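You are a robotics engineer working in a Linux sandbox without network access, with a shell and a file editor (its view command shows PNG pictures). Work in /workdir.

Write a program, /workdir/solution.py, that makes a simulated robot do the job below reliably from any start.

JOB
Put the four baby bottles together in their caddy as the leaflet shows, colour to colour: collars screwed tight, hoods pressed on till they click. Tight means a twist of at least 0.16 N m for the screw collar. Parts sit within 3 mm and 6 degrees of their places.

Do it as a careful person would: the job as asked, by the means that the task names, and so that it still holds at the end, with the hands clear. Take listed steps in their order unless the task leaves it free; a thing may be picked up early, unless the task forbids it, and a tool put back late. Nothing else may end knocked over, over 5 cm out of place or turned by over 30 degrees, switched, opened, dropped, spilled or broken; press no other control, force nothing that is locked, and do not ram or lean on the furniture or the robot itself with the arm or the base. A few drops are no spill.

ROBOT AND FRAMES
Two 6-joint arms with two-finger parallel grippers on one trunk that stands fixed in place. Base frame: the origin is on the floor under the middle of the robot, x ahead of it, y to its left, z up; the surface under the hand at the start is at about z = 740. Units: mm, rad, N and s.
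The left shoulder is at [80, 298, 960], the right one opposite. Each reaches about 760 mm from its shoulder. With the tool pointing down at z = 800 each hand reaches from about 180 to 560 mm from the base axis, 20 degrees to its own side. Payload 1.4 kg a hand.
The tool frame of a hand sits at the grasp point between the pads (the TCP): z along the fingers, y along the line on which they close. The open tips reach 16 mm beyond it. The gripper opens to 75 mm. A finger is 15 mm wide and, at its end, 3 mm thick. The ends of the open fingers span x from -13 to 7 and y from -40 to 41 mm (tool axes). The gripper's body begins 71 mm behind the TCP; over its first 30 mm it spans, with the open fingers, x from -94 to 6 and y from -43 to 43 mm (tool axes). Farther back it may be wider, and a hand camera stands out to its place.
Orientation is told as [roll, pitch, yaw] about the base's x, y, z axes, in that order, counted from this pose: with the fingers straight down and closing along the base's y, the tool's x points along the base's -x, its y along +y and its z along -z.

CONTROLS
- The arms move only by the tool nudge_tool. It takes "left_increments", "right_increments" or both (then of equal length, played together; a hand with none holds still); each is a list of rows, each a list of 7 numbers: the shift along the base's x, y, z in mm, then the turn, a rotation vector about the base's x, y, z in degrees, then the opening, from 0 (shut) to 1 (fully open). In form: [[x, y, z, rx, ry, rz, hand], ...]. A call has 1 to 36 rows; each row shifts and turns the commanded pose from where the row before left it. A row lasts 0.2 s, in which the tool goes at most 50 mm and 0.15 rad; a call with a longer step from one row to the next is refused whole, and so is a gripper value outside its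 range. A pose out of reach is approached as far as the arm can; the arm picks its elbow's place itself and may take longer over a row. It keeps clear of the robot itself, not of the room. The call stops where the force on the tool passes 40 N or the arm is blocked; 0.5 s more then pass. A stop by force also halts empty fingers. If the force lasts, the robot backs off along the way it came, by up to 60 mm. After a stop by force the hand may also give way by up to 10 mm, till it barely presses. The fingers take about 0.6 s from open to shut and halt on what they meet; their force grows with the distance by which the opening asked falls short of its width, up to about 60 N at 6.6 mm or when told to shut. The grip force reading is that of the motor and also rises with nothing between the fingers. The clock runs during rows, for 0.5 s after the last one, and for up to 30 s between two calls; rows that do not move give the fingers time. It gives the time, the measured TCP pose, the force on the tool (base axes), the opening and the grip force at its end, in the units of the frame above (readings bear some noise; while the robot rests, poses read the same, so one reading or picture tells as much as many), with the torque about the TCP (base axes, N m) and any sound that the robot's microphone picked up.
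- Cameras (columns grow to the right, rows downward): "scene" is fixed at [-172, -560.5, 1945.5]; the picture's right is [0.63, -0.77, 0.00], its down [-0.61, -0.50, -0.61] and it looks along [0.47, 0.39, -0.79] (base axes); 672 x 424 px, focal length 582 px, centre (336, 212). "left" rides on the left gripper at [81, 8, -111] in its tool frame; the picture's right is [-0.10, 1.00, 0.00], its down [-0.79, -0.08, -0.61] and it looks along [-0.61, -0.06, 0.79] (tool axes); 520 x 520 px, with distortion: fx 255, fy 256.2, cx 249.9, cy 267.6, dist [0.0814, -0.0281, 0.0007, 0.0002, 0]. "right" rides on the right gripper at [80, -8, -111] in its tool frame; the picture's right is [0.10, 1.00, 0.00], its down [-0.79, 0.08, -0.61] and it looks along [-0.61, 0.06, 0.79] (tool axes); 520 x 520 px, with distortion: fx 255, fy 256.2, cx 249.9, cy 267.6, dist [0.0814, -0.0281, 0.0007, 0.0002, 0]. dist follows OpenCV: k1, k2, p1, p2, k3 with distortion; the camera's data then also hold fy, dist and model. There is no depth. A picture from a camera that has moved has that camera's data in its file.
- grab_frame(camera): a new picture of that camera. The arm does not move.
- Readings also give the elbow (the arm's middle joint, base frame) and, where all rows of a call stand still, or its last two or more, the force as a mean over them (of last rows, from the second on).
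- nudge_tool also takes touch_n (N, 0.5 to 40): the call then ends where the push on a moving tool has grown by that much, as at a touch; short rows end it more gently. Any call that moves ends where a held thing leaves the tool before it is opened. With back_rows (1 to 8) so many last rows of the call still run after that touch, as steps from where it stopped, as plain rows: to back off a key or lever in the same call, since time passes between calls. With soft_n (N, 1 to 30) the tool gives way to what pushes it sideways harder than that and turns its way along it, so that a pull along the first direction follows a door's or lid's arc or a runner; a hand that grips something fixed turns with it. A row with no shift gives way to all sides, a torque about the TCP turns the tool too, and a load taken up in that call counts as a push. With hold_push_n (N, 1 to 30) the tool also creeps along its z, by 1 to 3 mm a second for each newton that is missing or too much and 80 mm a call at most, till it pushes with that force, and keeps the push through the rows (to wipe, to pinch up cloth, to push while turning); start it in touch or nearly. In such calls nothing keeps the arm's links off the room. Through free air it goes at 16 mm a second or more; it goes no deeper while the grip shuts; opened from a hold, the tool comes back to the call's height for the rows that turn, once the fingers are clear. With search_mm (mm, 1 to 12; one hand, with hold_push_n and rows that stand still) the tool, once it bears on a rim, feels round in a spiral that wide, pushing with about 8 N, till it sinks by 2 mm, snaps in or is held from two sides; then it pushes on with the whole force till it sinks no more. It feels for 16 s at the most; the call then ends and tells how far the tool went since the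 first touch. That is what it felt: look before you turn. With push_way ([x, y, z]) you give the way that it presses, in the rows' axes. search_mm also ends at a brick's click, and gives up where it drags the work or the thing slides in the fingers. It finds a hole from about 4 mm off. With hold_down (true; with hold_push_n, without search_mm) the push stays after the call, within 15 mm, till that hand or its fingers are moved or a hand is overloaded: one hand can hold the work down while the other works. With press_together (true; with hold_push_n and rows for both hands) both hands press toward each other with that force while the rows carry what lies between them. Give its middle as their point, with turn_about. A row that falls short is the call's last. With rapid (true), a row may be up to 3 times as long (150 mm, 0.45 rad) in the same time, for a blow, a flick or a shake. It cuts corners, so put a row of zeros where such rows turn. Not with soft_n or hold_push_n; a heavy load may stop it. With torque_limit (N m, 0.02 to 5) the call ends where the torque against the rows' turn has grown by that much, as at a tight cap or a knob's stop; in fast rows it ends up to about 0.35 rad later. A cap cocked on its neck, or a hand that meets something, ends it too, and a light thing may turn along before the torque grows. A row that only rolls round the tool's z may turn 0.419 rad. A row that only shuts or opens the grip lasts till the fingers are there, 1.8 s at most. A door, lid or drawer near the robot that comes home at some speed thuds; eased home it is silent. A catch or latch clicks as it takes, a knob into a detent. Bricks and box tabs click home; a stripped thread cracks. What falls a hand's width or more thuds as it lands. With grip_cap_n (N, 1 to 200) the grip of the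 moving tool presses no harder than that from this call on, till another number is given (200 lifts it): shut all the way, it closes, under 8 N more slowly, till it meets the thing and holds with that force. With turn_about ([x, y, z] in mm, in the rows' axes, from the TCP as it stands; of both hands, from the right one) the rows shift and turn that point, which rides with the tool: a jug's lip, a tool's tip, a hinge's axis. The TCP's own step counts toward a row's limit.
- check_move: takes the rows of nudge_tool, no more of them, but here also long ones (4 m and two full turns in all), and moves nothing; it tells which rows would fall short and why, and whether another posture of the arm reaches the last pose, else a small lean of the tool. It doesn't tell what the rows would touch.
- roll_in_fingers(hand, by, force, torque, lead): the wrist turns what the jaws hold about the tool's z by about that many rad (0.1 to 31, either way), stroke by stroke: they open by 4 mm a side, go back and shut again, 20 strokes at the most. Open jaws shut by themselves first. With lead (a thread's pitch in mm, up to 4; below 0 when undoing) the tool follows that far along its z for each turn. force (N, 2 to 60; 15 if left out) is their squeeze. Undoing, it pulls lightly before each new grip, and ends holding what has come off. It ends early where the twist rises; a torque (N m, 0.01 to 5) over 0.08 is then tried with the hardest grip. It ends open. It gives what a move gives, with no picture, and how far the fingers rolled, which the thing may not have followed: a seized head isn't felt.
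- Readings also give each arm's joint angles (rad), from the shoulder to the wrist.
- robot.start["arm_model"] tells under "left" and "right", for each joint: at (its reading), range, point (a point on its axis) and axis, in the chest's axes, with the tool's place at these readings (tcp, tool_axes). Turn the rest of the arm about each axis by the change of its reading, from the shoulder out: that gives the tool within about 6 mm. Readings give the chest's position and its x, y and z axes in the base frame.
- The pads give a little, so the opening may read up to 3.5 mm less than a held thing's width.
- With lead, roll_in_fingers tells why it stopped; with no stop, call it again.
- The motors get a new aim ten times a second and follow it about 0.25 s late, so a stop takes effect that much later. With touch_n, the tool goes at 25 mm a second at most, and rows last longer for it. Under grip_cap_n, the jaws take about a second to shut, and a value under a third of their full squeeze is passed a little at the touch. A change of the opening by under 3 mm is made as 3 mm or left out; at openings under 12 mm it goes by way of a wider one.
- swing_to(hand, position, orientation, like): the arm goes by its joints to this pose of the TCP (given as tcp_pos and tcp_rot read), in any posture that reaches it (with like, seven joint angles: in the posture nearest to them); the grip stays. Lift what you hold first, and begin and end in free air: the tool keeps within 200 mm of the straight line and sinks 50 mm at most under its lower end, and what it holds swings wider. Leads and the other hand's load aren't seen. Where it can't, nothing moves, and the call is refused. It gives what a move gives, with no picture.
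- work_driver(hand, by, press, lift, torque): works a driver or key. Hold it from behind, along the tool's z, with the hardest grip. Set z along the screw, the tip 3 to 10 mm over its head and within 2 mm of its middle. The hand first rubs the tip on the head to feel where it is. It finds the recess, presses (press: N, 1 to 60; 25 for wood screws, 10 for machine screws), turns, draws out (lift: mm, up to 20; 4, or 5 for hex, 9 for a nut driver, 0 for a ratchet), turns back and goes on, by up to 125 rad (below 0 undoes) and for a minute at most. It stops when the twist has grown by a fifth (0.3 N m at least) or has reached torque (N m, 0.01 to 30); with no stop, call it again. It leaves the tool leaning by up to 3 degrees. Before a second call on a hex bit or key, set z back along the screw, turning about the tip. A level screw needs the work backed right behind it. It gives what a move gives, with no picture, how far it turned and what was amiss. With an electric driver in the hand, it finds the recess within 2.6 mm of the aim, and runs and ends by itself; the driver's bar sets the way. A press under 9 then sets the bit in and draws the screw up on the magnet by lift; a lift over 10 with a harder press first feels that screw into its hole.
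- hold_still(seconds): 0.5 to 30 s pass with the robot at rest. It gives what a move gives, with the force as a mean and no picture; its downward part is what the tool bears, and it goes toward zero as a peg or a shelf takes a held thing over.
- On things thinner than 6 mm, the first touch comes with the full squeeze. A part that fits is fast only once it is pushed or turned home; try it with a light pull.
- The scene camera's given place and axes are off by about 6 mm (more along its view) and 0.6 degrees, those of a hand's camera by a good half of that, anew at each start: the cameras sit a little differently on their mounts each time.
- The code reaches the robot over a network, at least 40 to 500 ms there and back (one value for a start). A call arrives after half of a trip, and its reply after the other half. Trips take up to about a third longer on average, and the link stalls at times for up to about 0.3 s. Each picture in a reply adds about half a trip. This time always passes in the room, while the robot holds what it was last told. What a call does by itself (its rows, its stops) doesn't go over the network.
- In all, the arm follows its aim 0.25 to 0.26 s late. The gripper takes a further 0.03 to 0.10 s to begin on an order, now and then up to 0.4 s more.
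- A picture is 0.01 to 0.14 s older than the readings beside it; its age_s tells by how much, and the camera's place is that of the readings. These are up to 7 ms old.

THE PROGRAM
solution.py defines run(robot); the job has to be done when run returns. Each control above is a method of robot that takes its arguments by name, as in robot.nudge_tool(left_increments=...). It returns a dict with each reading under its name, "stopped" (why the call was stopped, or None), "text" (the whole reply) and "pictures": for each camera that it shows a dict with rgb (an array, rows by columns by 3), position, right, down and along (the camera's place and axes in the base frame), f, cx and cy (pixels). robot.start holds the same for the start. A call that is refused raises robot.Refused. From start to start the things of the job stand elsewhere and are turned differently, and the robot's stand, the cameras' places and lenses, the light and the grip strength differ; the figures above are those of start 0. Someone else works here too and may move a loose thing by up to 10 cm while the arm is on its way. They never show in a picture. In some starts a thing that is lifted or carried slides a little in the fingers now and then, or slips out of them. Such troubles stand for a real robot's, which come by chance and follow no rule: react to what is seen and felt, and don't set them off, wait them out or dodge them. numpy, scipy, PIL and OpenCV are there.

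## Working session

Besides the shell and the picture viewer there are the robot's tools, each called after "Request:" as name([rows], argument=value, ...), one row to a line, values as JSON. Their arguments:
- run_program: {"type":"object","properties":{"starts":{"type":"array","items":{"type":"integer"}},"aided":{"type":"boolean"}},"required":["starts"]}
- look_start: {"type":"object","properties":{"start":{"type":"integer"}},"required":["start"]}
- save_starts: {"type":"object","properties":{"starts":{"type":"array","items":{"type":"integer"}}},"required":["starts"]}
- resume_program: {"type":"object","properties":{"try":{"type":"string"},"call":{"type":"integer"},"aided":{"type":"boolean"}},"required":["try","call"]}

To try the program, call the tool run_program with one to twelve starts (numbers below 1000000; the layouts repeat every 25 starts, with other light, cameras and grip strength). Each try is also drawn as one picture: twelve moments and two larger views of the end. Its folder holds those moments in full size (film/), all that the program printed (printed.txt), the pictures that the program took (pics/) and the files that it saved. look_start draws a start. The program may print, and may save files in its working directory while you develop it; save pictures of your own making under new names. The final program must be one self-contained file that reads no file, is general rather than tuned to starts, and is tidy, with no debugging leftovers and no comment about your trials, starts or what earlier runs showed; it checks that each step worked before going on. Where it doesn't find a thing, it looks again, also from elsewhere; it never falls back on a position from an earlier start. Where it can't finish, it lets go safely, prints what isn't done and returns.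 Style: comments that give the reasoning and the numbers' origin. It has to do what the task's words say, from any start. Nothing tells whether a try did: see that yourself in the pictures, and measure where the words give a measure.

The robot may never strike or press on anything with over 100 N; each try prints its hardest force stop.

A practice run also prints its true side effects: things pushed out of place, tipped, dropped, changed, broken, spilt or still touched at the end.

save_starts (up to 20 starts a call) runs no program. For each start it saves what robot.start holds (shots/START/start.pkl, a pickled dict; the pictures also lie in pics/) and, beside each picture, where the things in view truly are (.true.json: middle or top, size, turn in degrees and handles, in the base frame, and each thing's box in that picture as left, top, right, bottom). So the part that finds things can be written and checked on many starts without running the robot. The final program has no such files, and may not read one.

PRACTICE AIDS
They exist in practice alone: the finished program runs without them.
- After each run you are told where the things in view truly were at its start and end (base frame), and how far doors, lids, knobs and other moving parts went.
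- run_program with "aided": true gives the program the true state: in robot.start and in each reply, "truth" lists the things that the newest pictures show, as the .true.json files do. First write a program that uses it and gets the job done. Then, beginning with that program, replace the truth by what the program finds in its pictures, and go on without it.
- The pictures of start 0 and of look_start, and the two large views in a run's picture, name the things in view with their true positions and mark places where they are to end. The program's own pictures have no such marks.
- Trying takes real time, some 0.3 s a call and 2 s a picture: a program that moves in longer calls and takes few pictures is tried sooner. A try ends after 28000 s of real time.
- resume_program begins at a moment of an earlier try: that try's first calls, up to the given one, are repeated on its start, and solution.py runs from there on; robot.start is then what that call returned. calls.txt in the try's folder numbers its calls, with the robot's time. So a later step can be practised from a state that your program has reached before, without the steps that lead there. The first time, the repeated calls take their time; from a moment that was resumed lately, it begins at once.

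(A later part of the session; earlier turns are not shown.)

```bash
cd /workdir && cat src/4_*.py src/5_*.py
```

```text
# --------------------------------------------------------------------------- free space

CELL, CORNER, CELLS = 2.5, np.array([100.0, -720.0]), (340, 576)
CORNERS = np.array([(-1, -1, 0), (1, -1, 0), (1, 1, 0), (-1, 1, 0)])


def cells_of(points):
    """Row and column of the top-down grid for points in the room."""
    index = np.rint((points[..., :2] - CORNER) / CELL).astype(int)
    return np.clip(index[..., 0], 0, CELLS[0] - 1), np.clip(index[..., 1], 0, CELLS[1] - 1)


def footprint(points, canvas=None, value=1):
    canvas = np.zeros(CELLS, np.uint8) if canvas is None else canvas
    fill(canvas, ((points[..., :2] - CORNER) / CELL).reshape(-1, 2)[:, ::-1], value)
    return canvas


def distance_to(mask):
    return np.minimum(cv2.distanceTransform(1 - mask.astype(np.uint8), cv2.DIST_L2, 5), 1000) * CELL


def widened(mask, margin):
    """The mask grown by a margin in mm, or shrunk by a negative one."""
    return distance_to(mask) <= margin if margin > 0 else distance_to(mask == 0) > -margin


def caddy_pose(cups):
    """The caddy's middle and heading (its x runs along the cups), from the cups' positions."""
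    way = (np.arange(4) - 1.5) @ cups
    return pose(about(2, np.arctan2(way[1], way[0])), np.r_[cups.mean(0)[:2], TABLE])


def plate_of(caddy):
    return apply(caddy, CORNERS * PLATE)


def rings_of(layers, position, axis, count=16):
    """For each solid of a body, the points of its profile's circles."""
    angles = np.linspace(0, 2 * np.pi, count, endpoint=False)
    for solid in solids_of(layers, position, axis):
        radius, height = solid.profile[1:-1].T[..., None]
        yield apply(solid.pose, np.stack([radius * np.cos(angles), radius * np.sin(angles), height + 0 * angles], -1))


class Ground:
    """The white things on the table that are no parts: the drying rack and the leaflet's board.

    A cell is clear of them once bare wood has been seen through it, at the table's level or at
    the level of the rack's top.
    """

    def __init__(self):
        self.points = np.stack(np.meshgrid(*(CORNER[i] + CELL * np.arange(CELLS[i]) for i in (0, 1)), indexing="ij"), -1)
        self.wood, self.pale = np.zeros((2, 2) + CELLS, bool)
        self.plates = np.zeros(CELLS, np.uint8)     # wherever the caddy's white base has stood
        self.table = np.ones(CELLS, bool)
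        self.rack = np.eye(4)                       # its pose; inside the robot's stand till it is seen

    def carve(self, view, camera, solids):
        covered = view.blank()
        for solid in solids:
            solid.paint(view, covered)
        usable = 1 - grow(covered, 3)
        wood, pale = (1 - grow(1 - view.wood, 1)) & usable, view.pale & usable
        for level, height in enumerate((3, RACK[2] - 8)):
            rows, columns = np.nonzero(self.table & ~self.wood[0] & ~self.wood[level])
            points = apply(inverse(camera), np.c_[self.points[rows, columns], np.full(len(rows), TABLE + height)])
            pixels = view.project(points)
            seen = view.shows(pixels) & (points[:, 2] > 30) & (norm(points) < 650)
            x, y = np.rint(pixels[seen]).astype(int).T
            self.wood[level, rows[seen], columns[seen]] |= wood[y, x] > 0
            self.pale[level, rows[seen], columns[seen]] |= pale[y, x] > 0

    def outline_table(self):
        _, labels, stats, _ = cv2.connectedComponentsWithStats(widened(self.wood[0], -15).astype(np.uint8))
        self.table = widened(footprint(self.points[labels == 1 + stats[1:, cv2.CC_STAT_AREA].argmax()]), 5)

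    def heights(self):
        white = self.pale[0] & ~self.wood[0] & self.table & ~widened(self.plates, 8)
        solid = widened(widened(white, 8), -8)
        # Only the board is over 110 mm across.  It faces the robot and leans back by some 40 degrees.
        board = solid & widened(widened(solid, -55), 80)
        depth = np.cumsum(widened(board, 3), 0) * CELL
        heights = (np.minimum(24 * np.ceil(1.5 * depth / 24), 240) * (depth > 0)).astype(np.uint8)
        frame = widened(widened(white & ~self.wood[1] & ~board, -7), 7)
        if frame.any():
            self.fit_rack(frame, ~self.wood[0])
            for box in RACK_FOOT, RACK:
                footprint(apply(self.rack, CORNERS * box), heights, int(box[2]))
        return heights

    def fit_rack(self, frame, foot):
        """Lay the rack over the cells that its frame and its foot may cover.  What sticks out is left aside."""
        _, labels, stats, _ = cv2.connectedComponentsWithStats(widened(frame, 8).astype(np.uint8))
        inside = frame & (labels == 1 + stats[1:, cv2.CC_STAT_AREA].argmax())
        for _ in range(6):
            points = self.points[inside]
            way = np.linalg.eigh(np.cov(points.T))[1][:, 1]
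            self.rack = pose(about(2, np.arctan2(way[1], way[0])), np.r_[points.mean(0), TABLE])
            inside = foot & (footprint(apply(self.rack, CORNERS * (RACK_FOOT + 4))) > 0)

    def off_rack(self, points):
        """The shortest level shifts from the rack's frame to these points."""
        own = apply(inverse(self.rack), points) * (1, 1, 0)
        return (own - own.clip(-RACK, RACK)) @ self.rack[:3, :3].T


def hand_points(side, width):
    """Points over the hand's surface (tool axes), the fingers' first, and how many those are."""
    fingers = []
    for z in (16, 8, 0, -11, -23, -37, -52, -67):
        back, thick = -7.5 - .645 * (16 - z), np.interp(z, (-67, -52, -15, 16), (23, 22, 6, 3))
        for sign in (-1, 1):
            fingers += [(x, sign * (width / 2 + thick), z) for x in np.linspace(back, 7.5, 3 if z > -30 else 4)]
            fingers += [(x, sign * width / 2, z) for x in (back, 7.5)]
    body = [(x, y, z) for x in (-94, -69, -44, -19, 6) for y in (-43, -14, 14, 43) for z in (-71, -101)]
    wrist = [(-44 + r * np.cos(a), r * np.sin(a), z) for r, z in ((36, -130), (42, -160), (42, -195))
             for a in np.arange(8) * np.pi / 4]
    camera = apply(MOUNT[side], np.array([(x, y, z) for x in (-21, 0, 21) for y in (-21, 21) for z in (1, -24)], float))
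    return np.vstack([fingers, body, wrist, camera, [(45, 0, -125), (15, 0, -125)]]), len(fingers)


def wrist_points(side, postures):
    """Points over the two motors behind the wrist's centre and the end of the forearm."""
    _, axes, points = chain(side, postures)
    x, y = SIDE[side] * axes[..., 4, :], axes[..., 3, :]
    motors = [(a, b, c) for a in (38, 69, 100) for b in (-30, 0, 30) for c in (-30, 30)]
    motors += [(a, b, c) for a in (-30, 40) for b in (-36, 36) for c in (44, 74, 104)]
    back = unit(points[..., 2, :] - points[..., 3, :])
    forearm = [(a, b, 32) for a in (40, 80, 120) for b in (-32, 0, 32)]
    return np.concatenate([apply(pose(np.stack([x, y, cross(x, y)], -1), points[..., 4, :]), np.array(motors, float)),
                           apply(pose(np.stack([back, y, cross(y, back)], -1), points[..., 3, :]), np.array(forearm, float))], -2)


class Room:
    """The distance to the nearest obstacle, up to FAR, for any point over the table."""

    FAR, LAYER = 30, 3.0

    def __init__(self, world, fixed, bodies, caddy, shunned):
        self.world, self.shunned = world, shunned
        pieces = [(np.array([(x, y) for x in (0, 135) for y in (-190, 190)]), 220)]     # the robot's trunk
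        if caddy is not None:
            pieces.append((plate_of(caddy), PLATE[2]))
        for body in bodies:
            for rings in rings_of(body.layers, body.position, body.axis):
                pieces += [(pair, pair[..., 2].max() - TABLE) for pair in map(np.vstack, zip(rings, rings[1:]))]
        drawn = np.zeros(CELLS, np.uint8)
        for points, top in sorted(pieces, key=lambda piece: piece[1]):
            footprint(points, drawn, int(np.clip(4 * round(top / 4), 4, 252)))
        self.heights = np.maximum(fixed, drawn)
        levels = np.flatnonzero(np.bincount(self.heights.ravel()))[1:]
        beside = [np.minimum(distance_to(self.heights >= level), self.FAR).astype(np.uint8) for level in levels]
        self.field = np.full((int((240 + self.FAR) / self.LAYER) + 2,) + CELLS, self.FAR, np.uint8)
        for index, layer in enumerate(self.field):
            for level, distance in zip(levels, beside):
                above = max(index * self.LAYER - level, 0)
                if above < self.FAR:
                    np.minimum(layer, cv2.LUT(distance, np.hypot(np.arange(256), above).clip(0, 255).astype(np.uint8)), layer)
                if above == 0:
                    break

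    def distance(self, points):
        layer = np.clip(np.rint((points[..., 2] - TABLE) / self.LAYER).astype(int), 0, len(self.field) - 1)
        return self.field[(layer, *cells_of(points))].astype(float)

    def clearance(self, side, postures, width, load=None):
        """The least distance from the hand, its load and the wrist to anything, in each posture."""
        points, fingers = hand_points(side, width)
        points = apply(self.world.tool(side, postures), points if load is None else np.vstack([points, load]))
        errors = self.world.errors[side]
        wrist = apply(self.world.ends(side, errors)[0], wrist_points(side, postures + self.world.rough_error(errors)))
        points = np.concatenate([points, wrist], -2)
        height = points[..., 2] - TABLE
        height[..., :fingers] *= 4                  # the fingers have to work 3 mm over the table
        least = np.minimum(self.distance(points), height).min(-1)
        # The robot keeps five balls round the hand out of a box round its stand (fitted to check_move's
        # answers).  It goes by its aim, which lies up to 9 mm from the readings.
        core = apply(chain(side, postures)[0], np.array([(0, 0, 0), (-44, 0, -85), (-90, 0, -85), (80, 0, -110), -WRIST]))
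        barred = norm(np.maximum(abs(core) - (165, 406, 848), 0)) < np.add((15, 75, 46, 18, 40), 9)
        return np.where(barred.any(-1), -1, least)

# --------------------------------------------------------------------------- moving an arm

# Measured by pressing on the table: each joint is a spring (N m per rad) that stays short of
# its aim by a band of friction (rad).  A call stops as blocked at 0.175 rad off the aim.
STIFFNESS = np.array([80.0, 80, 80, 10, 10, 10])
FRICTION = np.array([2.7, 7.5, 4.5, 4.0, 4.2, 4.0]) / 1000
MOST_BEND = .157
# An aim that rocks ever less leaves each joint in the middle of its band.  The first swing goes up.
ROCKING = np.outer([2.2, -1.9, 1.6, -1.3, 1, -.7, 0], FRICTION * (1, -1, 1, -1, 1, 1))
OPEN = 75.0


class Trouble(Exception):
    """A step did not work out; the job looks at what is there and plans anew."""


def bend(side, q, press):
    """How far past q the joints have to aim for the tool to press down with this force."""
    return -levers(side, q)[..., 2, :] / 1000 * press / STIFFNESS


def most_press(side, q):
    with np.errstate(divide="ignore"):
        return ((MOST_BEND - FRICTION) / abs(bend(side, q, 1.0))).min(-1)


def margins(q):
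    """How far each joint is from the end of its range; below 0 where there is no posture."""
    return np.nan_to_num(np.minimum(q - LOW, HIGH - q), nan=-1)


def between(start, goal, count):
    shares = np.arange(1, count + 1)[:, None] / count
    return pose(turn(shares * turn_of(goal[:3, :3] @ start[:3, :3].T)) @ start[:3, :3],
                start[:3, 3] + shares * (goal[:3, 3] - start[:3, 3]))


def gap(a, b):
    """The distance and the angle between poses."""
    return norm(a[..., :3, 3] - b[..., :3, 3]), norm(turn_of(a[..., :3, :3] @ np.swapaxes(b[..., :3, :3], -1, -2)))


class Arm:
    """One arm, moved in true coordinates as the map has them."""

    def __init__(self, robot, side, world, snapped):
        self.robot, self.side, self.world, self.snapped = robot, side, world, snapped
        self.handled = None                         # the kind and colour of the part that it went for last
        self.read(robot.start)
        self.aim, self.aim_known = self.q, False    # the posture that the motors are asked for
        self.sag, self.pushed = np.zeros(6), np.zeros(6)
        self.opening, self.load, self.parked = OPEN, None, False
        self.back = None                            # the way out, while the fingers are round something

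    def read(self, reply):
        self.q = np.delete(np.array(reply[self.side + "_joint angles"], float), 2)
        self.width = reply[self.side + "_grip_width"]
        self.listen(reply)

    def listen(self, reply):
        if any("heard" in line and "snap" in line for line in reply["text"].splitlines()):
            self.snapped.add(self.handled)

    @property
    def tool(self):
        return self.world.tool(self.side, self.q)

    def play(self, aims, **options):
        """Send the motors through these postures, one to a row.  Gives why it stopped, if it did."""
        aims = np.clip(aims, LOW + (.01, .01, .13, .01, .01, .01), HIGH - .01)
        steps = [self.aim]
        for aim in aims:                            # a row goes 50 mm and 0.15 rad at the most
            distance, angle = gap(*chain(self.side, np.array([steps[-1], aim]))[0])
            steps += list(np.linspace(steps[-1], aim, 2 + int(max(distance / 45, angle / .135)))[1:])
        tools = chain(self.side, np.array(steps))[0]
        turns = turn_of(tools[1:, :3, :3] @ np.swapaxes(tools[:-1, :3, :3], 1, 2))
        rows = np.c_[np.diff(tools[:, :3, 3], axis=0), np.degrees(turns), np.full(len(turns), self.opening / OPEN)]
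        self.parked = False
        for first in range(0, len(rows), 36):
            reply = self.robot.nudge_tool(**{self.side + "_increments": rows[first:first + 36].tolist()}, **options)
            self.read(reply)
            if reply["stopped"] or "out of reach" in reply["text"]:
                # The robot then aims at where the hand is, and no longer where the rows left it.
                self.aim, self.aim_known, self.pushed = self.q, False, np.zeros(6)
                return reply["stopped"] or "out of reach"
            self.aim = steps[min(first + 36, len(rows))]
        return None

    def follow(self, path, press=0.0, **options):
        """Make the joints read along a path, pressing down with `press` (a number, or one for each step)."""
        goal, slack, aims = self.q, self.aim - self.q - self.pushed, []
        for q, force in zip(path, np.broadcast_to(press, len(path))):
            moving = abs(q - goal) > .0016          # one step of the joints' encoders
            slack = np.where(moving, self.sag + FRICTION * np.sign(q - goal), slack)
            goal, self.pushed = np.where(moving, q, goal), bend(self.side, q, force)
            aims.append(goal + slack + self.pushed)
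        return self.play(aims, **options)

    def joints(self, tools):
        path = np.array([self.world.joints(self.side, tool) for tool in tools])
        if (margins(path) < (.01, .01, .12, .01, .01, .01)).any():
            raise Trouble("a place is out of reach")
        return path

    def must(self, stop):
        if stop:
            raise Trouble(f"the {self.side} arm stopped: {stop}")

    def straight(self, goal, step):
        """The postures on a straight way to a pose, `step` mm to a row."""
        distance, angle = gap(self.tool, goal)
        return self.joints(between(self.tool, goal, 1 + int(max(distance / step, angle / .06))))

    def line(self, goal, step=10.0):
        self.must(self.follow(self.straight(goal, step)))

    def near(self, goal, sideways, height):
        error = self.tool[:3, 3] - goal[:3, 3]
        return norm(error[:2]) < sideways and abs(error[2]) < height and gap(self.tool, goal)[1] < .015

    def settle(self, goal, sideways=1.3, height=1.3, step=8.0):
        """Go to a pose through free air, and try again till the readings agree.  Each try scatters by 0.6 mm."""
        before = np.inf
        for _ in range(5):
            if self.near(goal, sideways, height):
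                break
            path = self.straight(goal, step)
            self.must(self.play(np.vstack([path, path[-1] + ROCKING]) + self.sag))
            error = gap(self.tool, goal)[0]
            # In free air each try halves the error, and the shoulder stays within twice its friction.
            if error > max(7, .8 * before) and abs(self.aim - self.q)[:2].max() > 2 * FRICTION[1]:
                self.sag = np.zeros(6)
                self.relax()
                self.must("something is in the way")
            before = error
            sag = self.sag + .5 * (path[-1] - self.q)
            self.sag = np.clip(sag, -.02, .02)
            if (sag != self.sag).any():             # more than any sag: the aim is not where it was thought to be
                self.aim, self.aim_known = self.aim - (sag - self.sag), False

    def leave(self):
        """Draw the fingers off what they are round, as far as the arm can."""
        back, self.back = self.back, None
        if back is None:
            return
        shifts = np.array([.05, .12, .22, .35, .5, .67, .84, 1])[:, None] * back + 2 * UP
        path = np.array([self.world.joints(self.side, tool) for tool in shifted(self.tool, shifts)])
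        path = path[np.cumprod((margins(path) > (.01, .01, .12, .01, .01, .01)).all(1)) > 0]
        if len(path):
            self.follow(path)

    def relax(self):
        """Take the strain out of the arm, so that it does not jump when the fingers open."""
        self.pushed = np.zeros(6)
        self.play([self.q + self.sag])

    def open(self, width):
        self.opening = min(width, OPEN)
        self.play([self.aim])

    def shut(self, force):
        self.opening = 0.0
        self.play([self.aim], grip_cap_n=force)

    def find_aim(self):
        """Rows are steps from the last aim, which is only roughly known at the start and after a stop."""
        tool = chain(self.side, self.q)[0]
        try:
            self.read(self.robot.swing_to(
                hand=self.side, position=tool[:3, 3].tolist(), like=np.insert(self.q, 2, 0).tolist(),
                orientation=Rotation.from_matrix(tool[:3, :3] @ DOWN).as_euler("xyz").tolist()))
        except self.robot.Refused:
            return
        self.aim, self.aim_known, self.sag = solve_chain(self.side, tool), True, np.zeros(6)

    def route(self, goal, room):
        """Postures from here to the goal: up, across and down, as low as the room allows."""
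        load = self.load.body.points(self.load.inside) if self.load else np.zeros((0, 3))
        width = max(self.width, self.opening)
        points = np.vstack([hand_points(self.side, width)[0], load])
        ends = np.array([self.q, goal])
        lowest = apply(self.world.tool(self.side, ends), points)[..., 2].min(1) - TABLE
        best, best_lack = None, np.inf
        for level in (0, 70, 105, 135, 165, 195, 225, 255, 290):
            corners = [ends[0], *(raised(q, max(0, level - low)) for q, low in zip(ends, lowest)), ends[1]]
            path = np.vstack([np.linspace(a, b, 2 + int(abs(b - a).max() / .015)) for a, b in zip(corners, corners[1:])])
            tools = self.world.tool(self.side, path)
            clear = room.clearance(self.side, path, width, load)
            distance, angle = gap(tools[1:], tools[:-1])
            way = np.r_[0, np.cumsum(np.maximum(distance, 290 * np.maximum(angle, abs(np.diff(path, axis=0)).max(1))))]
            # 25 mm from everything, but for the two ends, which may lie nearer to things.
            wanted = np.minimum.reduce([np.full(len(way), 25), clear[0] - 3 + way / 8, clear[-1] - 3 + (way[-1] - way) / 8])
            lack = (wanted - clear).max()
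            if lack < best_lack - 2:
                best, best_lack = (path, way), lack
            if lack <= 0:
                break
        path, way = best
        marks = [0.0]                               # 34 mm to a row, easing in and out
        while marks[-1] < way[-1]:
            marks.append(marks[-1] + min(34, 10 + .6 * marks[-1], 5 + .4 * (way[-1] - marks[-1])))
        return np.stack([np.interp(marks[1:] or marks, way, column) for column in path.T], 1)

    def travel(self, goal, room):
        """Go through free air to a posture."""
        self.must(self.follow(self.route(goal, room)))
        if not self.aim_known:
            self.find_aim()

    def park(self, room):
        """Wait high up at the arm's own side, out of the other's way."""
        if not self.parked:
            self.opening = OPEN
            self.travel(np.array([-.87, .05, 1.7, 1.25, np.pi / 2, 0]), room)
            self.parked = True
```

```bash
cd /workdir && cat src/6_*.py
```

```text
# --------------------------------------------------------------------------- grips and plans

class Grip:
    """A way to take a part: the fingers close square to its axis, and may lean and spin about it.

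    `height` is where the pads' lowest corner comes on the part.  `leans` (degrees) is the range of
    the angle between the fingers and the axis; above 0 the camera's side goes down.  Under -48 the
    finger's wide back would come lower than its tip.  `width` is the opening that the grip reads,
    and `soft` the width at rest of a part that gives in it.  Outside `span` the held part lies in the
    hand's shadow or mirrors the room.
    """

    def __init__(self, height, leans, opening, width, force, depth=8.0, fits=True, soft=None, span=WHOLE):
        self.height, self.opening, self.width, self.force = height, opening, width, force
        self.fits, self.soft, self.span = fits, soft, span
        self.depth = depth                          # the axis crosses the pads so far past the TCP
        self.leans = np.radians(np.concatenate([np.arange(a, b + 1, 6) for a, b in zip(leans[::2], leans[1::2])]))

    def tools(self, position, axis, spins, skew=0.0):
        """The tool's poses for all leans (rows) and spins (columns), turned by `skew` about the vertical."""
        rotation = about(1, -self.leans) @ DOWN
        level = self.height + (16 - self.depth) * abs(np.cos(self.leans)) + 7.5 * abs(np.sin(self.leans))
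        own = pose(rotation, level[:, None] * UP - self.depth * rotation[..., 2])
        tools = along(position, axis) @ pose(about(2, spins), np.zeros(3)) @ own[:, None]
        return pose(about(2, skew) @ tools[..., :3, :3],
                    tools[..., :3, 3] + self.depth * tools[..., :3, 2] @ (np.eye(3) - about(2, skew).T))


# The further grips of the vent (its tube), the teat (its nipple) and the hood (higher up) serve only to fetch them.
GRIPS = {"bottle": [Grip(55, (-48, 78), 75, 52.8, 25)],
         "vent": [Grip(2.7, (-48, 84), 36, 23.4, 15), Grip(-28, (-132, -78), 21, 8.5, 15, 11, fits=False),
                  Grip(-46, (-126, -36, 84, 126), 22, 8.5, 15, 11, fits=False)],
         "teat": [Grip(4.5, (-48, 66), 52, 29, 7, soft=33.8, span=(-1, 16)), Grip(26, (30, 72), 34, 9, 8, 10, fits=False, soft=12.0)],
         "collar": [Grip(3, (-48, 60), 72, 52.5, 25)],
         "hood": [Grip(5, (-48, 66), 72, 50.5, 15, soft=54.7, span=(-1, 36)),
                  Grip(24, (42, 66), 70, 48, 15, fits=False, soft=52.0, span=(-1, 36))]}
# Where no hand gets square to a lying vent, its tube is taken askew: the fingers swing it round as they shut.
SKEWS = np.radians([-10, 10, -20, 20, -30, 30, -42, 42])
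SPINS = np.radians(np.arange(0, 360, 7.5))
STANDOFF = 60.0                                     # from here the fingers are clear of any part that they will take
RELAY = 3.0                                         # what it costs to set a part down on the way


class Choices:
    """All ways for one arm to take one grip at one place, with what each costs (inf: impossible).

    `shifts` are further places, relative to this one, that the hand has to get to with the part.
    """

    def __init__(self, world, room, side, grip, position, axis, shifts=(), spins=SPINS, skew=0.0):
        self.side, self.grip = side, grip
        self.opening = grip.opening + 20 * abs(skew)    # a pad is up to 20 mm wide
        self.tools = grip.tools(position, axis, spins, skew)
        self.q = world.joints(side, self.tools)
        self.cost = np.full(self.tools.shape[:2], np.inf)
        self.back = np.zeros(self.tools.shape[:2] + (3,))
        index = np.nonzero((margins(self.q) > 0).all(-1))
        if not len(index[0]) or skew and grip.fits:
            return
        tools = self.tools[index]

        def strain(tools, ease=0):
            """Near a joint's end the arm cannot correct its aim, and near things it must not err."""
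            postures = world.joints(side, tools)
            left = margins(postures)
            elbow, rest = left[:, 2], np.delete(left, 2, 1).min(1)
            clear = room.clearance(side, np.nan_to_num(postures), self.opening)
            cost = (np.maximum(.6 - elbow, 0) / .3) ** 2 + (np.maximum(.2 - rest, 0) / .15) ** 2
            cost += (np.maximum(12 + ease - clear, 0) / 5) ** 2
            return np.where((elbow > .2) & (rest > .05) & (clear >= 3), cost, np.inf)

        cost = np.max([strain(shifted(tools, shift)) for shift in [np.zeros(3), *shifts]], 0)
        keep = np.isfinite(cost)
        index, tools, cost = tuple(i[keep] for i in index), tools[keep], cost[keep]
        # The hand comes and goes along its fingers, where the camera keeps the part in view, or else upright.
        backs = np.array([unit(UP / 2 - tools[:, :3, 2]), UP + 0 * tools[:, :3, 2]]) * STANDOFF
        extra = np.array([np.maximum(strain(shifted(tools, back / 2)), strain(shifted(tools, back))) for back in backs])
        extra[1] += .8
        self.back[index] = backs[extra.argmin(0), np.arange(len(tools))]
        eyes = apply(shifted(tools, self.back[index] / 2), MOUNT[side][None, :3, 3])
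        view = room.distance(eyes + np.linspace(.15, .75, 7)[:, None] * (position + 10 * UP - eyes)).min(1)
        self.cost[index] = (np.maximum(cost, extra.min(0)) + 1.2 * (view < 4) + .08 * self.q[index][:, 5] ** 2
                            + .5 * np.arccos(-tools[:, 2, 2].clip(-1, 1)) ** 2
                            + grip.fits * .4 * (grip.leans[index[0]] - .25) ** 2 + 3 * abs(skew))
        for tool in room.shunned:
            distance, angle = gap(tools, tool)
            self.cost[index] += 4 * (distance < 30) * np.maximum(1 - angle / .8, 0)


class Station:
    """A place where a part is, or could be put, with the cheapest way there for each arm, grip and lean."""

    def __init__(self, world, room, kind, position, axis, shifts, base=None, skew=0.0):
        self.position, self.axis, self.shifts = position, axis, shifts
        self.base = base                            # the cup or bottle, if this is a seat
        self.choices = [Choices(world, room, side, grip, position, axis, shifts, skew=skew)
                        for side in SIDE for grip in GRIPS[kind]]
        self.options = [(choices, lean) for choices in self.choices for lean in range(len(choices.cost))]
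        # Leaning by more than 66 degrees, the hand has its camera too low to see a seat.
        self.cost = np.concatenate([np.where(not base or c.grip.fits & (c.grip.leans < 1.2), c.cost.min(1), np.inf)
                                    for c in self.choices])

    def best(self, option):
        """The tool's pose, and the shift that takes it clear of the part."""
        choices, lean = self.options[option]
        spin = choices.cost[lean].argmin()
        return choices.tools[lean, spin], choices.back[lean, spin]


class Hop:
    """Taking a part at one station and putting it down at another, in one grip."""

    def __init__(self, body, source, target):
        self.body, self.source, self.target = body, source, target
        self.option = (source.cost + target.cost).argmin()
        choices, _ = source.options[self.option]
        self.side, self.grip, self.opening = choices.side, choices.grip, choices.opening
        self.take, self.put = source.best(self.option), target.best(self.option)


def cheapest(source, target, stops):
    """The cost of the best way with up to two stops, and the station that it goes to first."""
    cost, first = (source.cost + target.cost).min(), target
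    if stops:
        costs = np.array([stop.cost for stop in stops])
        onward = (costs + target.cost).min(1) + RELAY
        onward = np.minimum(onward, ((costs[:, None] + costs).min(2) + onward).min(1) + RELAY)
        total = (costs + source.cost).min(1) + onward
        if total.min() < cost:
            cost, first = total.min(), stops[total.argmin()]
    return cost, first


def aimed(tool, inside, position, axis):
    """The pose nearest to `tool` in which a part, lying in the hand as `inside`, is at this place."""
    rotation = turn(swing(tool[:3, :3] @ inside[1], axis)) @ tool[:3, :3]
    return pose(rotation, position - rotation @ inside[0])


class Load:
    """A part in the hand, and how it lies there (tool axes)."""

    def __init__(self, body, hop, tool):
        self.body, self.grip, self.option = body, hop.grip, hop.option
        (position, axis), pads = body.in_view(tool), np.array([0, 0, self.grip.depth])
        square = turn(swing(axis, unit(axis * (1, 0, 1))))      # the fingers centre it and turn it square
        self.inside = self.anchor = (pads + square @ (position - pads)) * (1, 0, 1), square @ axis

    def in_view(self, mount, inside=None):
        position, axis = inside or self.inside
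        return (position - mount[:3, 3]) @ mount[:3, :3], axis @ mount[:3, :3]

    def fitted(self, view, mount, others, looseness, reach):
        """The sighting and the pose that it gives, if the part may have slid along the pads and pivoted between them."""
        (position, axis), into = self.anchor, both(mount[:3, :3].T)
        lever = carried(position - (0, 0, self.grip.depth))
        covariance = lever @ np.diag(np.square([looseness, .4, looseness, .015, .035 * looseness, .015])) @ lever.T
        guess = self.in_view(mount, self.anchor)
        sighting = sight(view, self.body.layers, *guess, others, into @ covariance @ into.T, reach, self.grip.span)
        if not sighting:
            return None, None
        sighting.blur(.2, .01)
        rows = sighting.rows @ into
        change = covariance @ rows.T @ np.linalg.solve(rows @ covariance @ rows.T + np.eye(5), sighting.misfit(*guess))
        return sighting, (position + change[:3], turn(change[3:]) @ axis)

    def check(self, view, mount, width, others):
        """Measure how the part lies in the hand.  False if it is not seen there.

        Shadows and a view from end on allow many poses, so a slide has to fit much better than none.
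        """
        if self.grip.soft:                          # the pads give about 1.3 mm
            view = view.squeezed(mount, min(1, (width + 1.3) / self.grip.soft))
        still, here = self.fitted(view, mount, others, 1, 6)
        slid, there = self.fitted(view, mount, others, 3.5, 12)
        if slid and slid.count > 30 and slid.support > max(.75, still.support + .2 if still else 0):
            self.inside = self.anchor = there
        elif still:
            self.inside = here
        else:
            return False
        return True
```

```bash
cd /workdir && cat src/7_*.py
```

```text
# --------------------------------------------------------------------------- looking and fetching

def lookout(side, heading, reach, height, tilt, roll):
    """The posture for a hand so far from its shoulder, leant outward and rolled (degrees; arrays too)."""
    heading, tilt, roll = np.radians([SIDE[side] * heading, tilt, SIDE[side] * roll])
    facing = about(2, heading)
    place = SHOULDER[side] * (1, 1, 0) + facing[..., 0] * np.expand_dims(reach, -1) + UP * np.expand_dims(height, -1)
    return solve_chain(side, pose(facing @ about(1, -tilt) @ about(2, roll) @ DOWN, place))


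# A near and a far arc of overlapping pictures cover all that an arm can reach.
SWEEP = [(35, 230, 960, 0, 0), (-10, 230, 960, 0, 20), (-50, 300, 995, 0, 0), (-50, 420, 980, 10, -30),
         (-25, 490, 960, 20, 30), (-10, 360, 990, 5, -50), (10, 470, 960, 20, -20), (30, 420, 980, 10, 40)]
LOOKOUTS = np.reshape(np.meshgrid(np.arange(-60, 49, 18), (250, 330, 410, 490), 990, (0, 15, 30), np.arange(-90, 91, 45)), (5, -1))
LATTICE = np.stack(np.meshgrid(*(np.arange(a, b, 25) for a, b in WORK_AREA.T), TABLE + 15), -1).reshape(-1, 3)

# A part that catches on a rim is lifted and tried again: in the middle, then round it.
ASIDES = np.array([(0, 0, 0), (0, 0, 0), (2, 0, 0), (-2, 0, 0), (0, 2, 0), (0, -2, 0), *(2.6 * CORNERS)])
# Where someone may have put the caddy, seen from where it was: up to 10 cm away, and turned.
CADDY_MOVES = np.array([pose(about(2, angle), np.array([x, y, 0])) for angle in np.radians(np.arange(-45, 46, 3))
                        for x in range(-114, 115, 6) for y in range(-114, 115, 6) if np.hypot(x, y) < 120])


class Bench:
    """The table as the robot knows it, and how a part is found, taken and put down."""

    def __init__(self, robot):
        self.robot, self.world, self.ground = robot, Map(dict(MOUNT)), Ground()
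        self.planned, self.shunned = None, []       # the tool's pose being worked towards; those that led to trouble
        self.snapped = set()                        # the parts that were heard to snap home
        self.arms = {side: Arm(robot, side, self.world, self.snapped) for side in SIDE}
        self.fixed = np.full(CELLS, 110, np.uint8)  # till the table is known, a bottle may stand anywhere
        self.cups, self.lenses = self.world.cups, {}
        self.home = None                            # where the caddy stood before the robot moved it
        self.caddy_ready = False                    # whether it stands near enough to work on
        self.doubt = np.ones(len(LATTICE))          # how likely an unknown part is at each lattice point

    def caddy(self):
        return caddy_pose(np.array([self.cups[colour].position for colour in COLOURS]))

    def room(self, *without):
        bodies = [body for body in self.world.bodies if body not in without]
        return Room(self.world, self.fixed, bodies, self.caddy() if self.cups else None, self.shunned)

    def use(self, side):
        """The arm of this side, with the other one out of its way."""
        for arm in self.arms.values():
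            if arm.side != side and not arm.parked:
                arm.park(self.room())
        return self.arms[side]

    # ---- looking

    def picture(self, arm):
        reply = self.robot.grab_frame(camera=arm.side)
        arm.listen(reply)
        return View(reply["pictures"][arm.side])

    def look(self, arm, astray=None):
        view, mount, held = self.picture(arm), self.world.mounts[arm.side], []
        view.hide_fingers(mount, arm.width)
        view.in_rack = inverse(self.ground.rack) @ self.camera(arm)
        if arm.load:
            arm.load.check(view, mount, arm.width, self.solids(arm.side, arm.q, view))
            held = solids_of(arm.load.body.layers, *arm.load.in_view(mount))
        was_lost = self.caddy_lost
        self.world.observe(arm.side, arm.q, view, held, astray)
        self.ground.carve(view, self.camera(arm), held + self.solids(arm.side, arm.q, view))
        if self.caddy_lost and not was_lost:
            raise Trouble("the caddy is not where it was")
        return view

    @property
    def caddy_lost(self):
        return self.world.caddy_missed >= 2

    def camera(self, arm):
        return self.world.camera(arm.side, arm.q)[0]

    def solids(self, side, q, view):
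        return [solid for solids in self.world.ahead(view, self.world.camera(side, q)[0]).values() for solid in solids]

    def sees(self, body):
        return body in self.world.bodies and body.last == self.world.looks

    def in_sight(self, side, postures, points, room):
        """How well the camera shows each point (columns) in each posture (rows): 0 for not, 1 from 300 mm."""
        view, cameras = self.lenses[side], self.world.tool(side, postures) @ self.world.mounts[side]
        own, eyes = apply(inverse(cameras), points), cameras[:, None, :3, 3]
        seen = view.shows(view.project(own)) & (own[..., 2] > 30) & (norm(own) < 480)
        for height in (35, 55, 75, 100):
            share = (TABLE + height - points[:, 2:]) / (eyes[..., 2:] - points[:, 2:])
            seen &= (room.heights[cells_of(points + share * (eyes - points))] < height) | (share[..., 0] < 0)
        return seen * np.minimum(300 / norm(own), 1.5)

    def survey(self):
        """Sweep both cameras over the table, and learn the cameras' mounts and the arms' errors."""
        shots, room = [], self.room()
        for side in SIDE:
            arm = self.use(side)
            for view in SWEEP:
                arm.travel(lookout(side, *view), room)
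                shots.append((side, arm.q, self.picture(arm)))
            views = [view for _, _, view in shots[-len(SWEEP):]]
            self.world.mounts[side], self.lenses[side] = find_mount(side, views, arm.width), views[0]
            for view in views:
                view.hide_fingers(self.world.mounts[side], arm.width)
        for _ in range(2):                          # the first pass only finds the arms' errors
            self.world.restart()
            for shot in shots:
                self.world.observe(*shot)
        for side, q, view in shots:
            self.ground.carve(view, self.world.camera(side, q)[0], self.solids(side, q, view))
        self.ground.outline_table()
        self.fixed = self.ground.heights()
        self.doubt *= self.ground.table[cells_of(LATTICE)]
        room = self.room()
        for side, q, _ in shots:
            self.doubt[self.in_sight(side, q[None], LATTICE, room)[0] > 0] *= .3

    def suspect(self, place):
        """A part is gone from here.  It is most likely near: others move things by 10 cm at the most."""
        near = np.exp(-(norm(LATTICE[:, :2] - place[:2]) / 110) ** 2)
        self.doubt = np.maximum(self.doubt, (.03 + near) * self.ground.table[cells_of(LATTICE)])

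    def look_at(self, points, weights, visited, astray=None):
        """Look at as much of these points as one picture shows, not from where it was tried.

        Gives the arm, its picture and which points that shows.
        """
        room, offers = self.room(), []
        for arm in [arm for arm in self.arms.values() if arm.load] or self.arms.values():
            postures = lookout(arm.side, *LOOKOUTS)
            postures = postures[(margins(postures) > (.1, .1, .3, .1, .1, .1)).all(1)]
            postures = postures[room.clearance(arm.side, postures, OPEN) >= 25]
            seen = self.in_sight(arm.side, postures, points, room)
            gain = seen @ weights / (3 + abs(postures - arm.q).max(1) + arm.parked)
            for q in [arm.q] + [q for side, q in visited if side == arm.side]:
                gain *= np.minimum(abs(postures - q).max(1) / .6, 1) ** 2
            offers.append((gain.max(), arm.side, postures[gain.argmax()], seen[gain.argmax()] > 0))
        _, side, posture, seen = max(offers, key=lambda offer: offer[0])
        arm = self.use(side)
        visited += [(side, arm.q), (side, posture)]
        if not arm.load:
            arm.opening = OPEN
        arm.travel(posture, room)
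        return arm, self.look(arm, astray), seen

    def search(self, found, astray=None, least=0, most=14):
        """Look from wherever most is still to be seen, till `found()` holds."""
        visited = []
        for count in range(most):
            if count >= least and found():
                return True
            unsure = [b.position + HEIGHT[b.kind] * UP for b in self.world.bodies if b.seen < 2]
            weights = np.r_[self.doubt, np.full(len(unsure), 20 * self.doubt.max())]
            _, _, seen = self.look_at(np.vstack([LATTICE, *unsure]), weights, visited, astray)
            self.doubt[seen[:len(LATTICE)]] *= .3
        return found()

    def inspect(self, place, astray=None):
        """Look at a place from two new sides."""
        visited = []
        for _ in range(2):
            self.look_at(place + 40 * CORNERS, np.ones(4), visited, astray)

    def find_caddy(self):
        """Find the caddy after a move: the place where its colours fit best is tried, till each cup was seen."""
        cups, visited, since = list(self.cups.values()), [], self.world.looks
        places = self.caddy() @ CADDY_MOVES
        stacks = cups + [b for b in self.world.bodies if not b.placed and self.beneath(b.position) and b.position[2] > TABLE + 4]
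        for _ in range(8):
            points = apply(self.caddy(), np.array([(x, y, 60) for x in range(-200, 201, 50) for y in (-60, 0, 60)], float))
            arm, view, _ = self.look_at(points, np.ones(len(points)), visited)
            if sum(map(self.sees, cups)) < 2:
                motions, fit = places @ inverse(self.caddy()), 0
                for cup in cups:
                    layers = [layer for layer in cup.layers if layer[1] == cup.colour]
                    points = np.vstack(list(rings_of(layers, cup.position, cup.axis, 5))[:len(layers)]).reshape(-1, 3)
                    pixels = view.project(apply(inverse(self.camera(arm)) @ motions, points))
                    shown = view.shows(pixels)
                    x, y = np.rint(pixels * shown[..., None]).astype(int).T
                    fit += np.where(shown, view.soft[cup.colour][y, x].T, .3).mean(1)    # out of sight: neither for nor against
                self.world.move(stacks, motions[fit.argmax()], spread(6, 0, 0, .05))
                for body in [b for b in self.world.bodies if b not in stacks and self.beneath(b.position)]:
                    self.world.remove(body)         # it was a moved cup, taken for something else
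                self.look(arm)
                since = self.world.looks - 1
            if all(cup.last > since for cup in cups):
                footprint(plate_of(self.caddy()), self.ground.plates)
                self.caddy_ready = False
                return
        raise Trouble("the caddy was not found again")

    def loose(self, kind, colour=None):
        """The parts of a kind that are not yet in place and were seen twice, the latest first."""
        bodies = [b for b in self.world.bodies if b.kind == kind and colour in (None, b.colour) and b.seen >= 2
                  and (kind == "cup" or not b.placed)]
        return sorted(bodies, key=lambda body: -body.last)

    # ---- planning

    def beneath(self, position):
        """The cup at this place with all that is in it."""
        return [b for b in self.world.bodies if b.placed and norm((b.position - position)[:2]) < 25]

    def way_out(self, body):
        """The shifts that get a part free of what it lies in or under."""
        if self.beneath(body.position):
            return [SEATS[body.kind].rise * UP]
        if body.kind == "vent" and body.upright:    # it hangs in the rack, or leans on it
            return [45 * body.axis, 90 * body.axis]
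        points, away = body.points(), unit(self.ground.off_rack(body.position[None])[0])
        out = next((out for out in range(0, 80, 5) if norm(self.ground.off_rack(points + out * away)).min() > 6), 0)
        return [out * away + 4 * UP, out * away + 20 * UP] if out else [20 * UP]

    def source(self, body, *without):
        room = self.room(body, *self.beneath(body.position), *without)
        place = self.world, room, body.kind, body.position, body.axis, self.way_out(body)
        station = Station(*place)
        if body.kind == "vent" and not body.upright and station.cost.min() > 3:
            return min([station] + [Station(*place, skew=skew) for skew in SKEWS], key=lambda each: each.cost.min())
        return station

    def stops(self, body, barred=None):
        """Free places on the table where this part could be set down; a vent in any of 8 ways."""
        room = self.room(body)
        free = distance_to((room.heights > 0) | widened(~self.ground.table, 25) | (False if barred is None else barred))
        places = [(x, y, TABLE) for x in range(250, 640, 15) for y in range(-570, 571, 15)]
        places = np.array([p for p in places if min(norm((p - s)[:2]) for s in SHOULDER.values()) < 580])
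        # Room for the part and the fingers; the more and the nearer the middle, where both arms get, the better.
        room_left = free[cells_of(places)] - RADIUS[body.kind]
        order = np.argsort(-np.minimum(room_left, 45) + abs(places[:, 1]) / 20 + abs(places[:, 0] - 360) / 20)
        chosen = []
        for place in places[order[room_left[order] > 14]]:
            if len(chosen) < 18 and all(norm(place - other) > 55 for other in chosen):
                chosen.append(place)
        tilt, height = RESTS[body.kind][0]
        stations = []
        for place in chosen:
            for heading in np.arange(8 if tilt else 1) * np.pi / 4:
                axis = about(2, heading) @ about(1, np.radians(tilt)) @ UP
                position = place + height * UP + 15 * axis * (1, 1, 0)
                if not tilt or min(free[cells_of(position)] - 30, free[cells_of(position - 76 * axis)] - 15) > 0:
                    stations.append(Station(self.world, room, body.kind, position, axis, [20 * UP]))
        return stations

    # ---- taking and putting

    def approach(self, arm, body, tool, back):
        """Bring the fingers round a part, looking on the way, as someone may move it.  Gives the pose reached."""
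        inside, planned, glimpses = body.in_view(tool), body.position, 0
        self.planned, arm.handled = tool, (body.kind, body.colour)
        arm.travel(arm.joints([shifted(tool, back)])[0], self.room())
        arm.back = back
        # The last look is from 3 mm higher on the part, where a small error meets neither table nor flange.
        for shift in (None, .5 * back + 3 * body.axis, 3 * body.axis):
            if shift is not None:
                arm.settle(shifted(tool, shift), 2 + norm(shift) / 20, 2.5 + norm(shift) / 20)
            view = self.look(arm)
            # What is out of sight or on its thread is taken to be where it was seen last.
            glimpses += self.sees(body) or body.turned or body.exposed(view, self.camera(arm)) < .5
            if body not in self.world.bodies or norm(body.position - planned) > 15 or shift is not None and not glimpses:
                if not glimpses and not body.placed:
                    self.world.remove(body)
                self.suspect(planned)
                raise Trouble(f"the {body.colour} {body.kind} is not where it was")
            tool = aimed(tool, inside, body.position, body.axis)
        for _ in range(3):                          # a light part is easily nudged on the last millimetres
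            arm.settle(tool, step=4)
            self.look(arm)
            tool = aimed(tool, inside, body.position, body.axis)
            if arm.near(tool, 2, 2.5):
                break
        return tool

    def take(self, arm, hop):
        body, grip = hop.body, hop.grip
        arm.opening = hop.opening
        self.approach(arm, body, *hop.take)
        arm.shut(grip.force)
        if abs(arm.width - grip.width) > 4.5:
            self.world.loosen(body, body.rest_spread(8))
            raise Trouble(f"the fingers closed to {arm.width:.0f} mm on the {body.colour} {body.kind}")
        arm.load, start = Load(body, hop, arm.tool), arm.tool
        self.world.remove(body)
        arm.back = hop.source.shifts[-1]
        for shift in hop.source.shifts:
            arm.line(shifted(start, shift), 6)
        arm.back = None
        self.look(arm)

    def put(self, arm, station, tool, back):
        """Set the part in the hand down at a station, which may be a seat that the map keeps track of."""
        load, base, self.planned = arm.load, station.base, tool
        height, rise, near, release = SEATS[load.body.kind] if base else (0, 20, 6, -.5)

        def place():
            return base.position + height * UP if base else station.position

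        def goal(over):
            return aimed(tool, load.inside, place() + over * UP, station.axis)

        arm.travel(arm.joints([goal(rise + 6)])[0], self.room())
        self.look(arm)
        arm.settle(goal(rise), 2, 3)
        arm.back = rise * UP
        arm.settle(goal(near), 1.5, 3)
        for aside in ASIDES:
            for _ in range(4 if base else 0):
                self.look(arm)
                if arm.near(shifted(goal(near), aside), .9, 1.7):
                    break
                arm.settle(shifted(goal(near), aside), .7, 1.4)
            if release == near:
                break
            # No farther than the seat: pressed on it, a leaning hand gives way sideways.
            arm.line(shifted(arm.tool, (goal(release)[2, 3] - arm.tool[2, 3]) * UP), 3)
            if not base or arm.tool[2, 3] - goal(0)[2, 3] < 3:
                break
            arm.line(shifted(arm.tool, (goal(near)[2, 3] - arm.tool[2, 3]) * UP), 4)
        else:
            raise Trouble(f"the {load.body.colour} {load.body.kind} does not go down on its seat")
        arm.relax()
        body, arm.load = load.body, None
        body.position, body.axis = np.r_[apply(arm.tool, load.inside[0][None])[0, :2], place()[2]], station.axis
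        body.seen, body.missed = 1, 0
        self.world.add(body, spread(2, 2, .04) if base and body.kind != "bottle" else body.rest_spread(3))
        arm.open(load.grip.opening)
        arm.back = back
        arm.leave()
        self.look(arm, body.kind)
        if not self.sees(body):
            self.suspect(body.position)

    def carry(self, body, source, target):
        hop = Hop(body, source, target)
        arm = self.use(hop.side)
        self.take(arm, hop)
        self.put(arm, target, *hop.put)

    def set_aside(self, body, barred):
        source, stops = self.source(body), self.stops(body, barred)
        costs = [(source.cost + stop.cost).min() for stop in stops]
        if min(costs, default=np.inf) == np.inf:
            raise Trouble(f"the {body.colour} {body.kind} is in the way and cannot be moved")
        self.carry(body, source, stops[np.argmin(costs)])

    def recover(self):
        """After trouble: draw the hands back, and leave them empty."""
        for arm in self.arms.values():
            if arm.load and abs(arm.width - arm.load.grip.width) > 7:
                arm.load = None
                self.suspect(arm.tool[:3, 3])
            if not arm.load and not arm.opening:
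                arm.relax()
                arm.open(arm.width + 14)
            arm.leave()
        if self.caddy_lost:
            before = self.caddy()
            try:
                self.find_caddy()
            finally:
                self.home = self.caddy() @ inverse(before) @ self.home
        for arm in self.arms.values():
            if arm.load:
                self.look(arm)
                stop = min(self.stops(arm.load.body), key=lambda stop: stop.cost[arm.load.option])
                self.put(arm, stop, *stop.best(arm.load.option))
```

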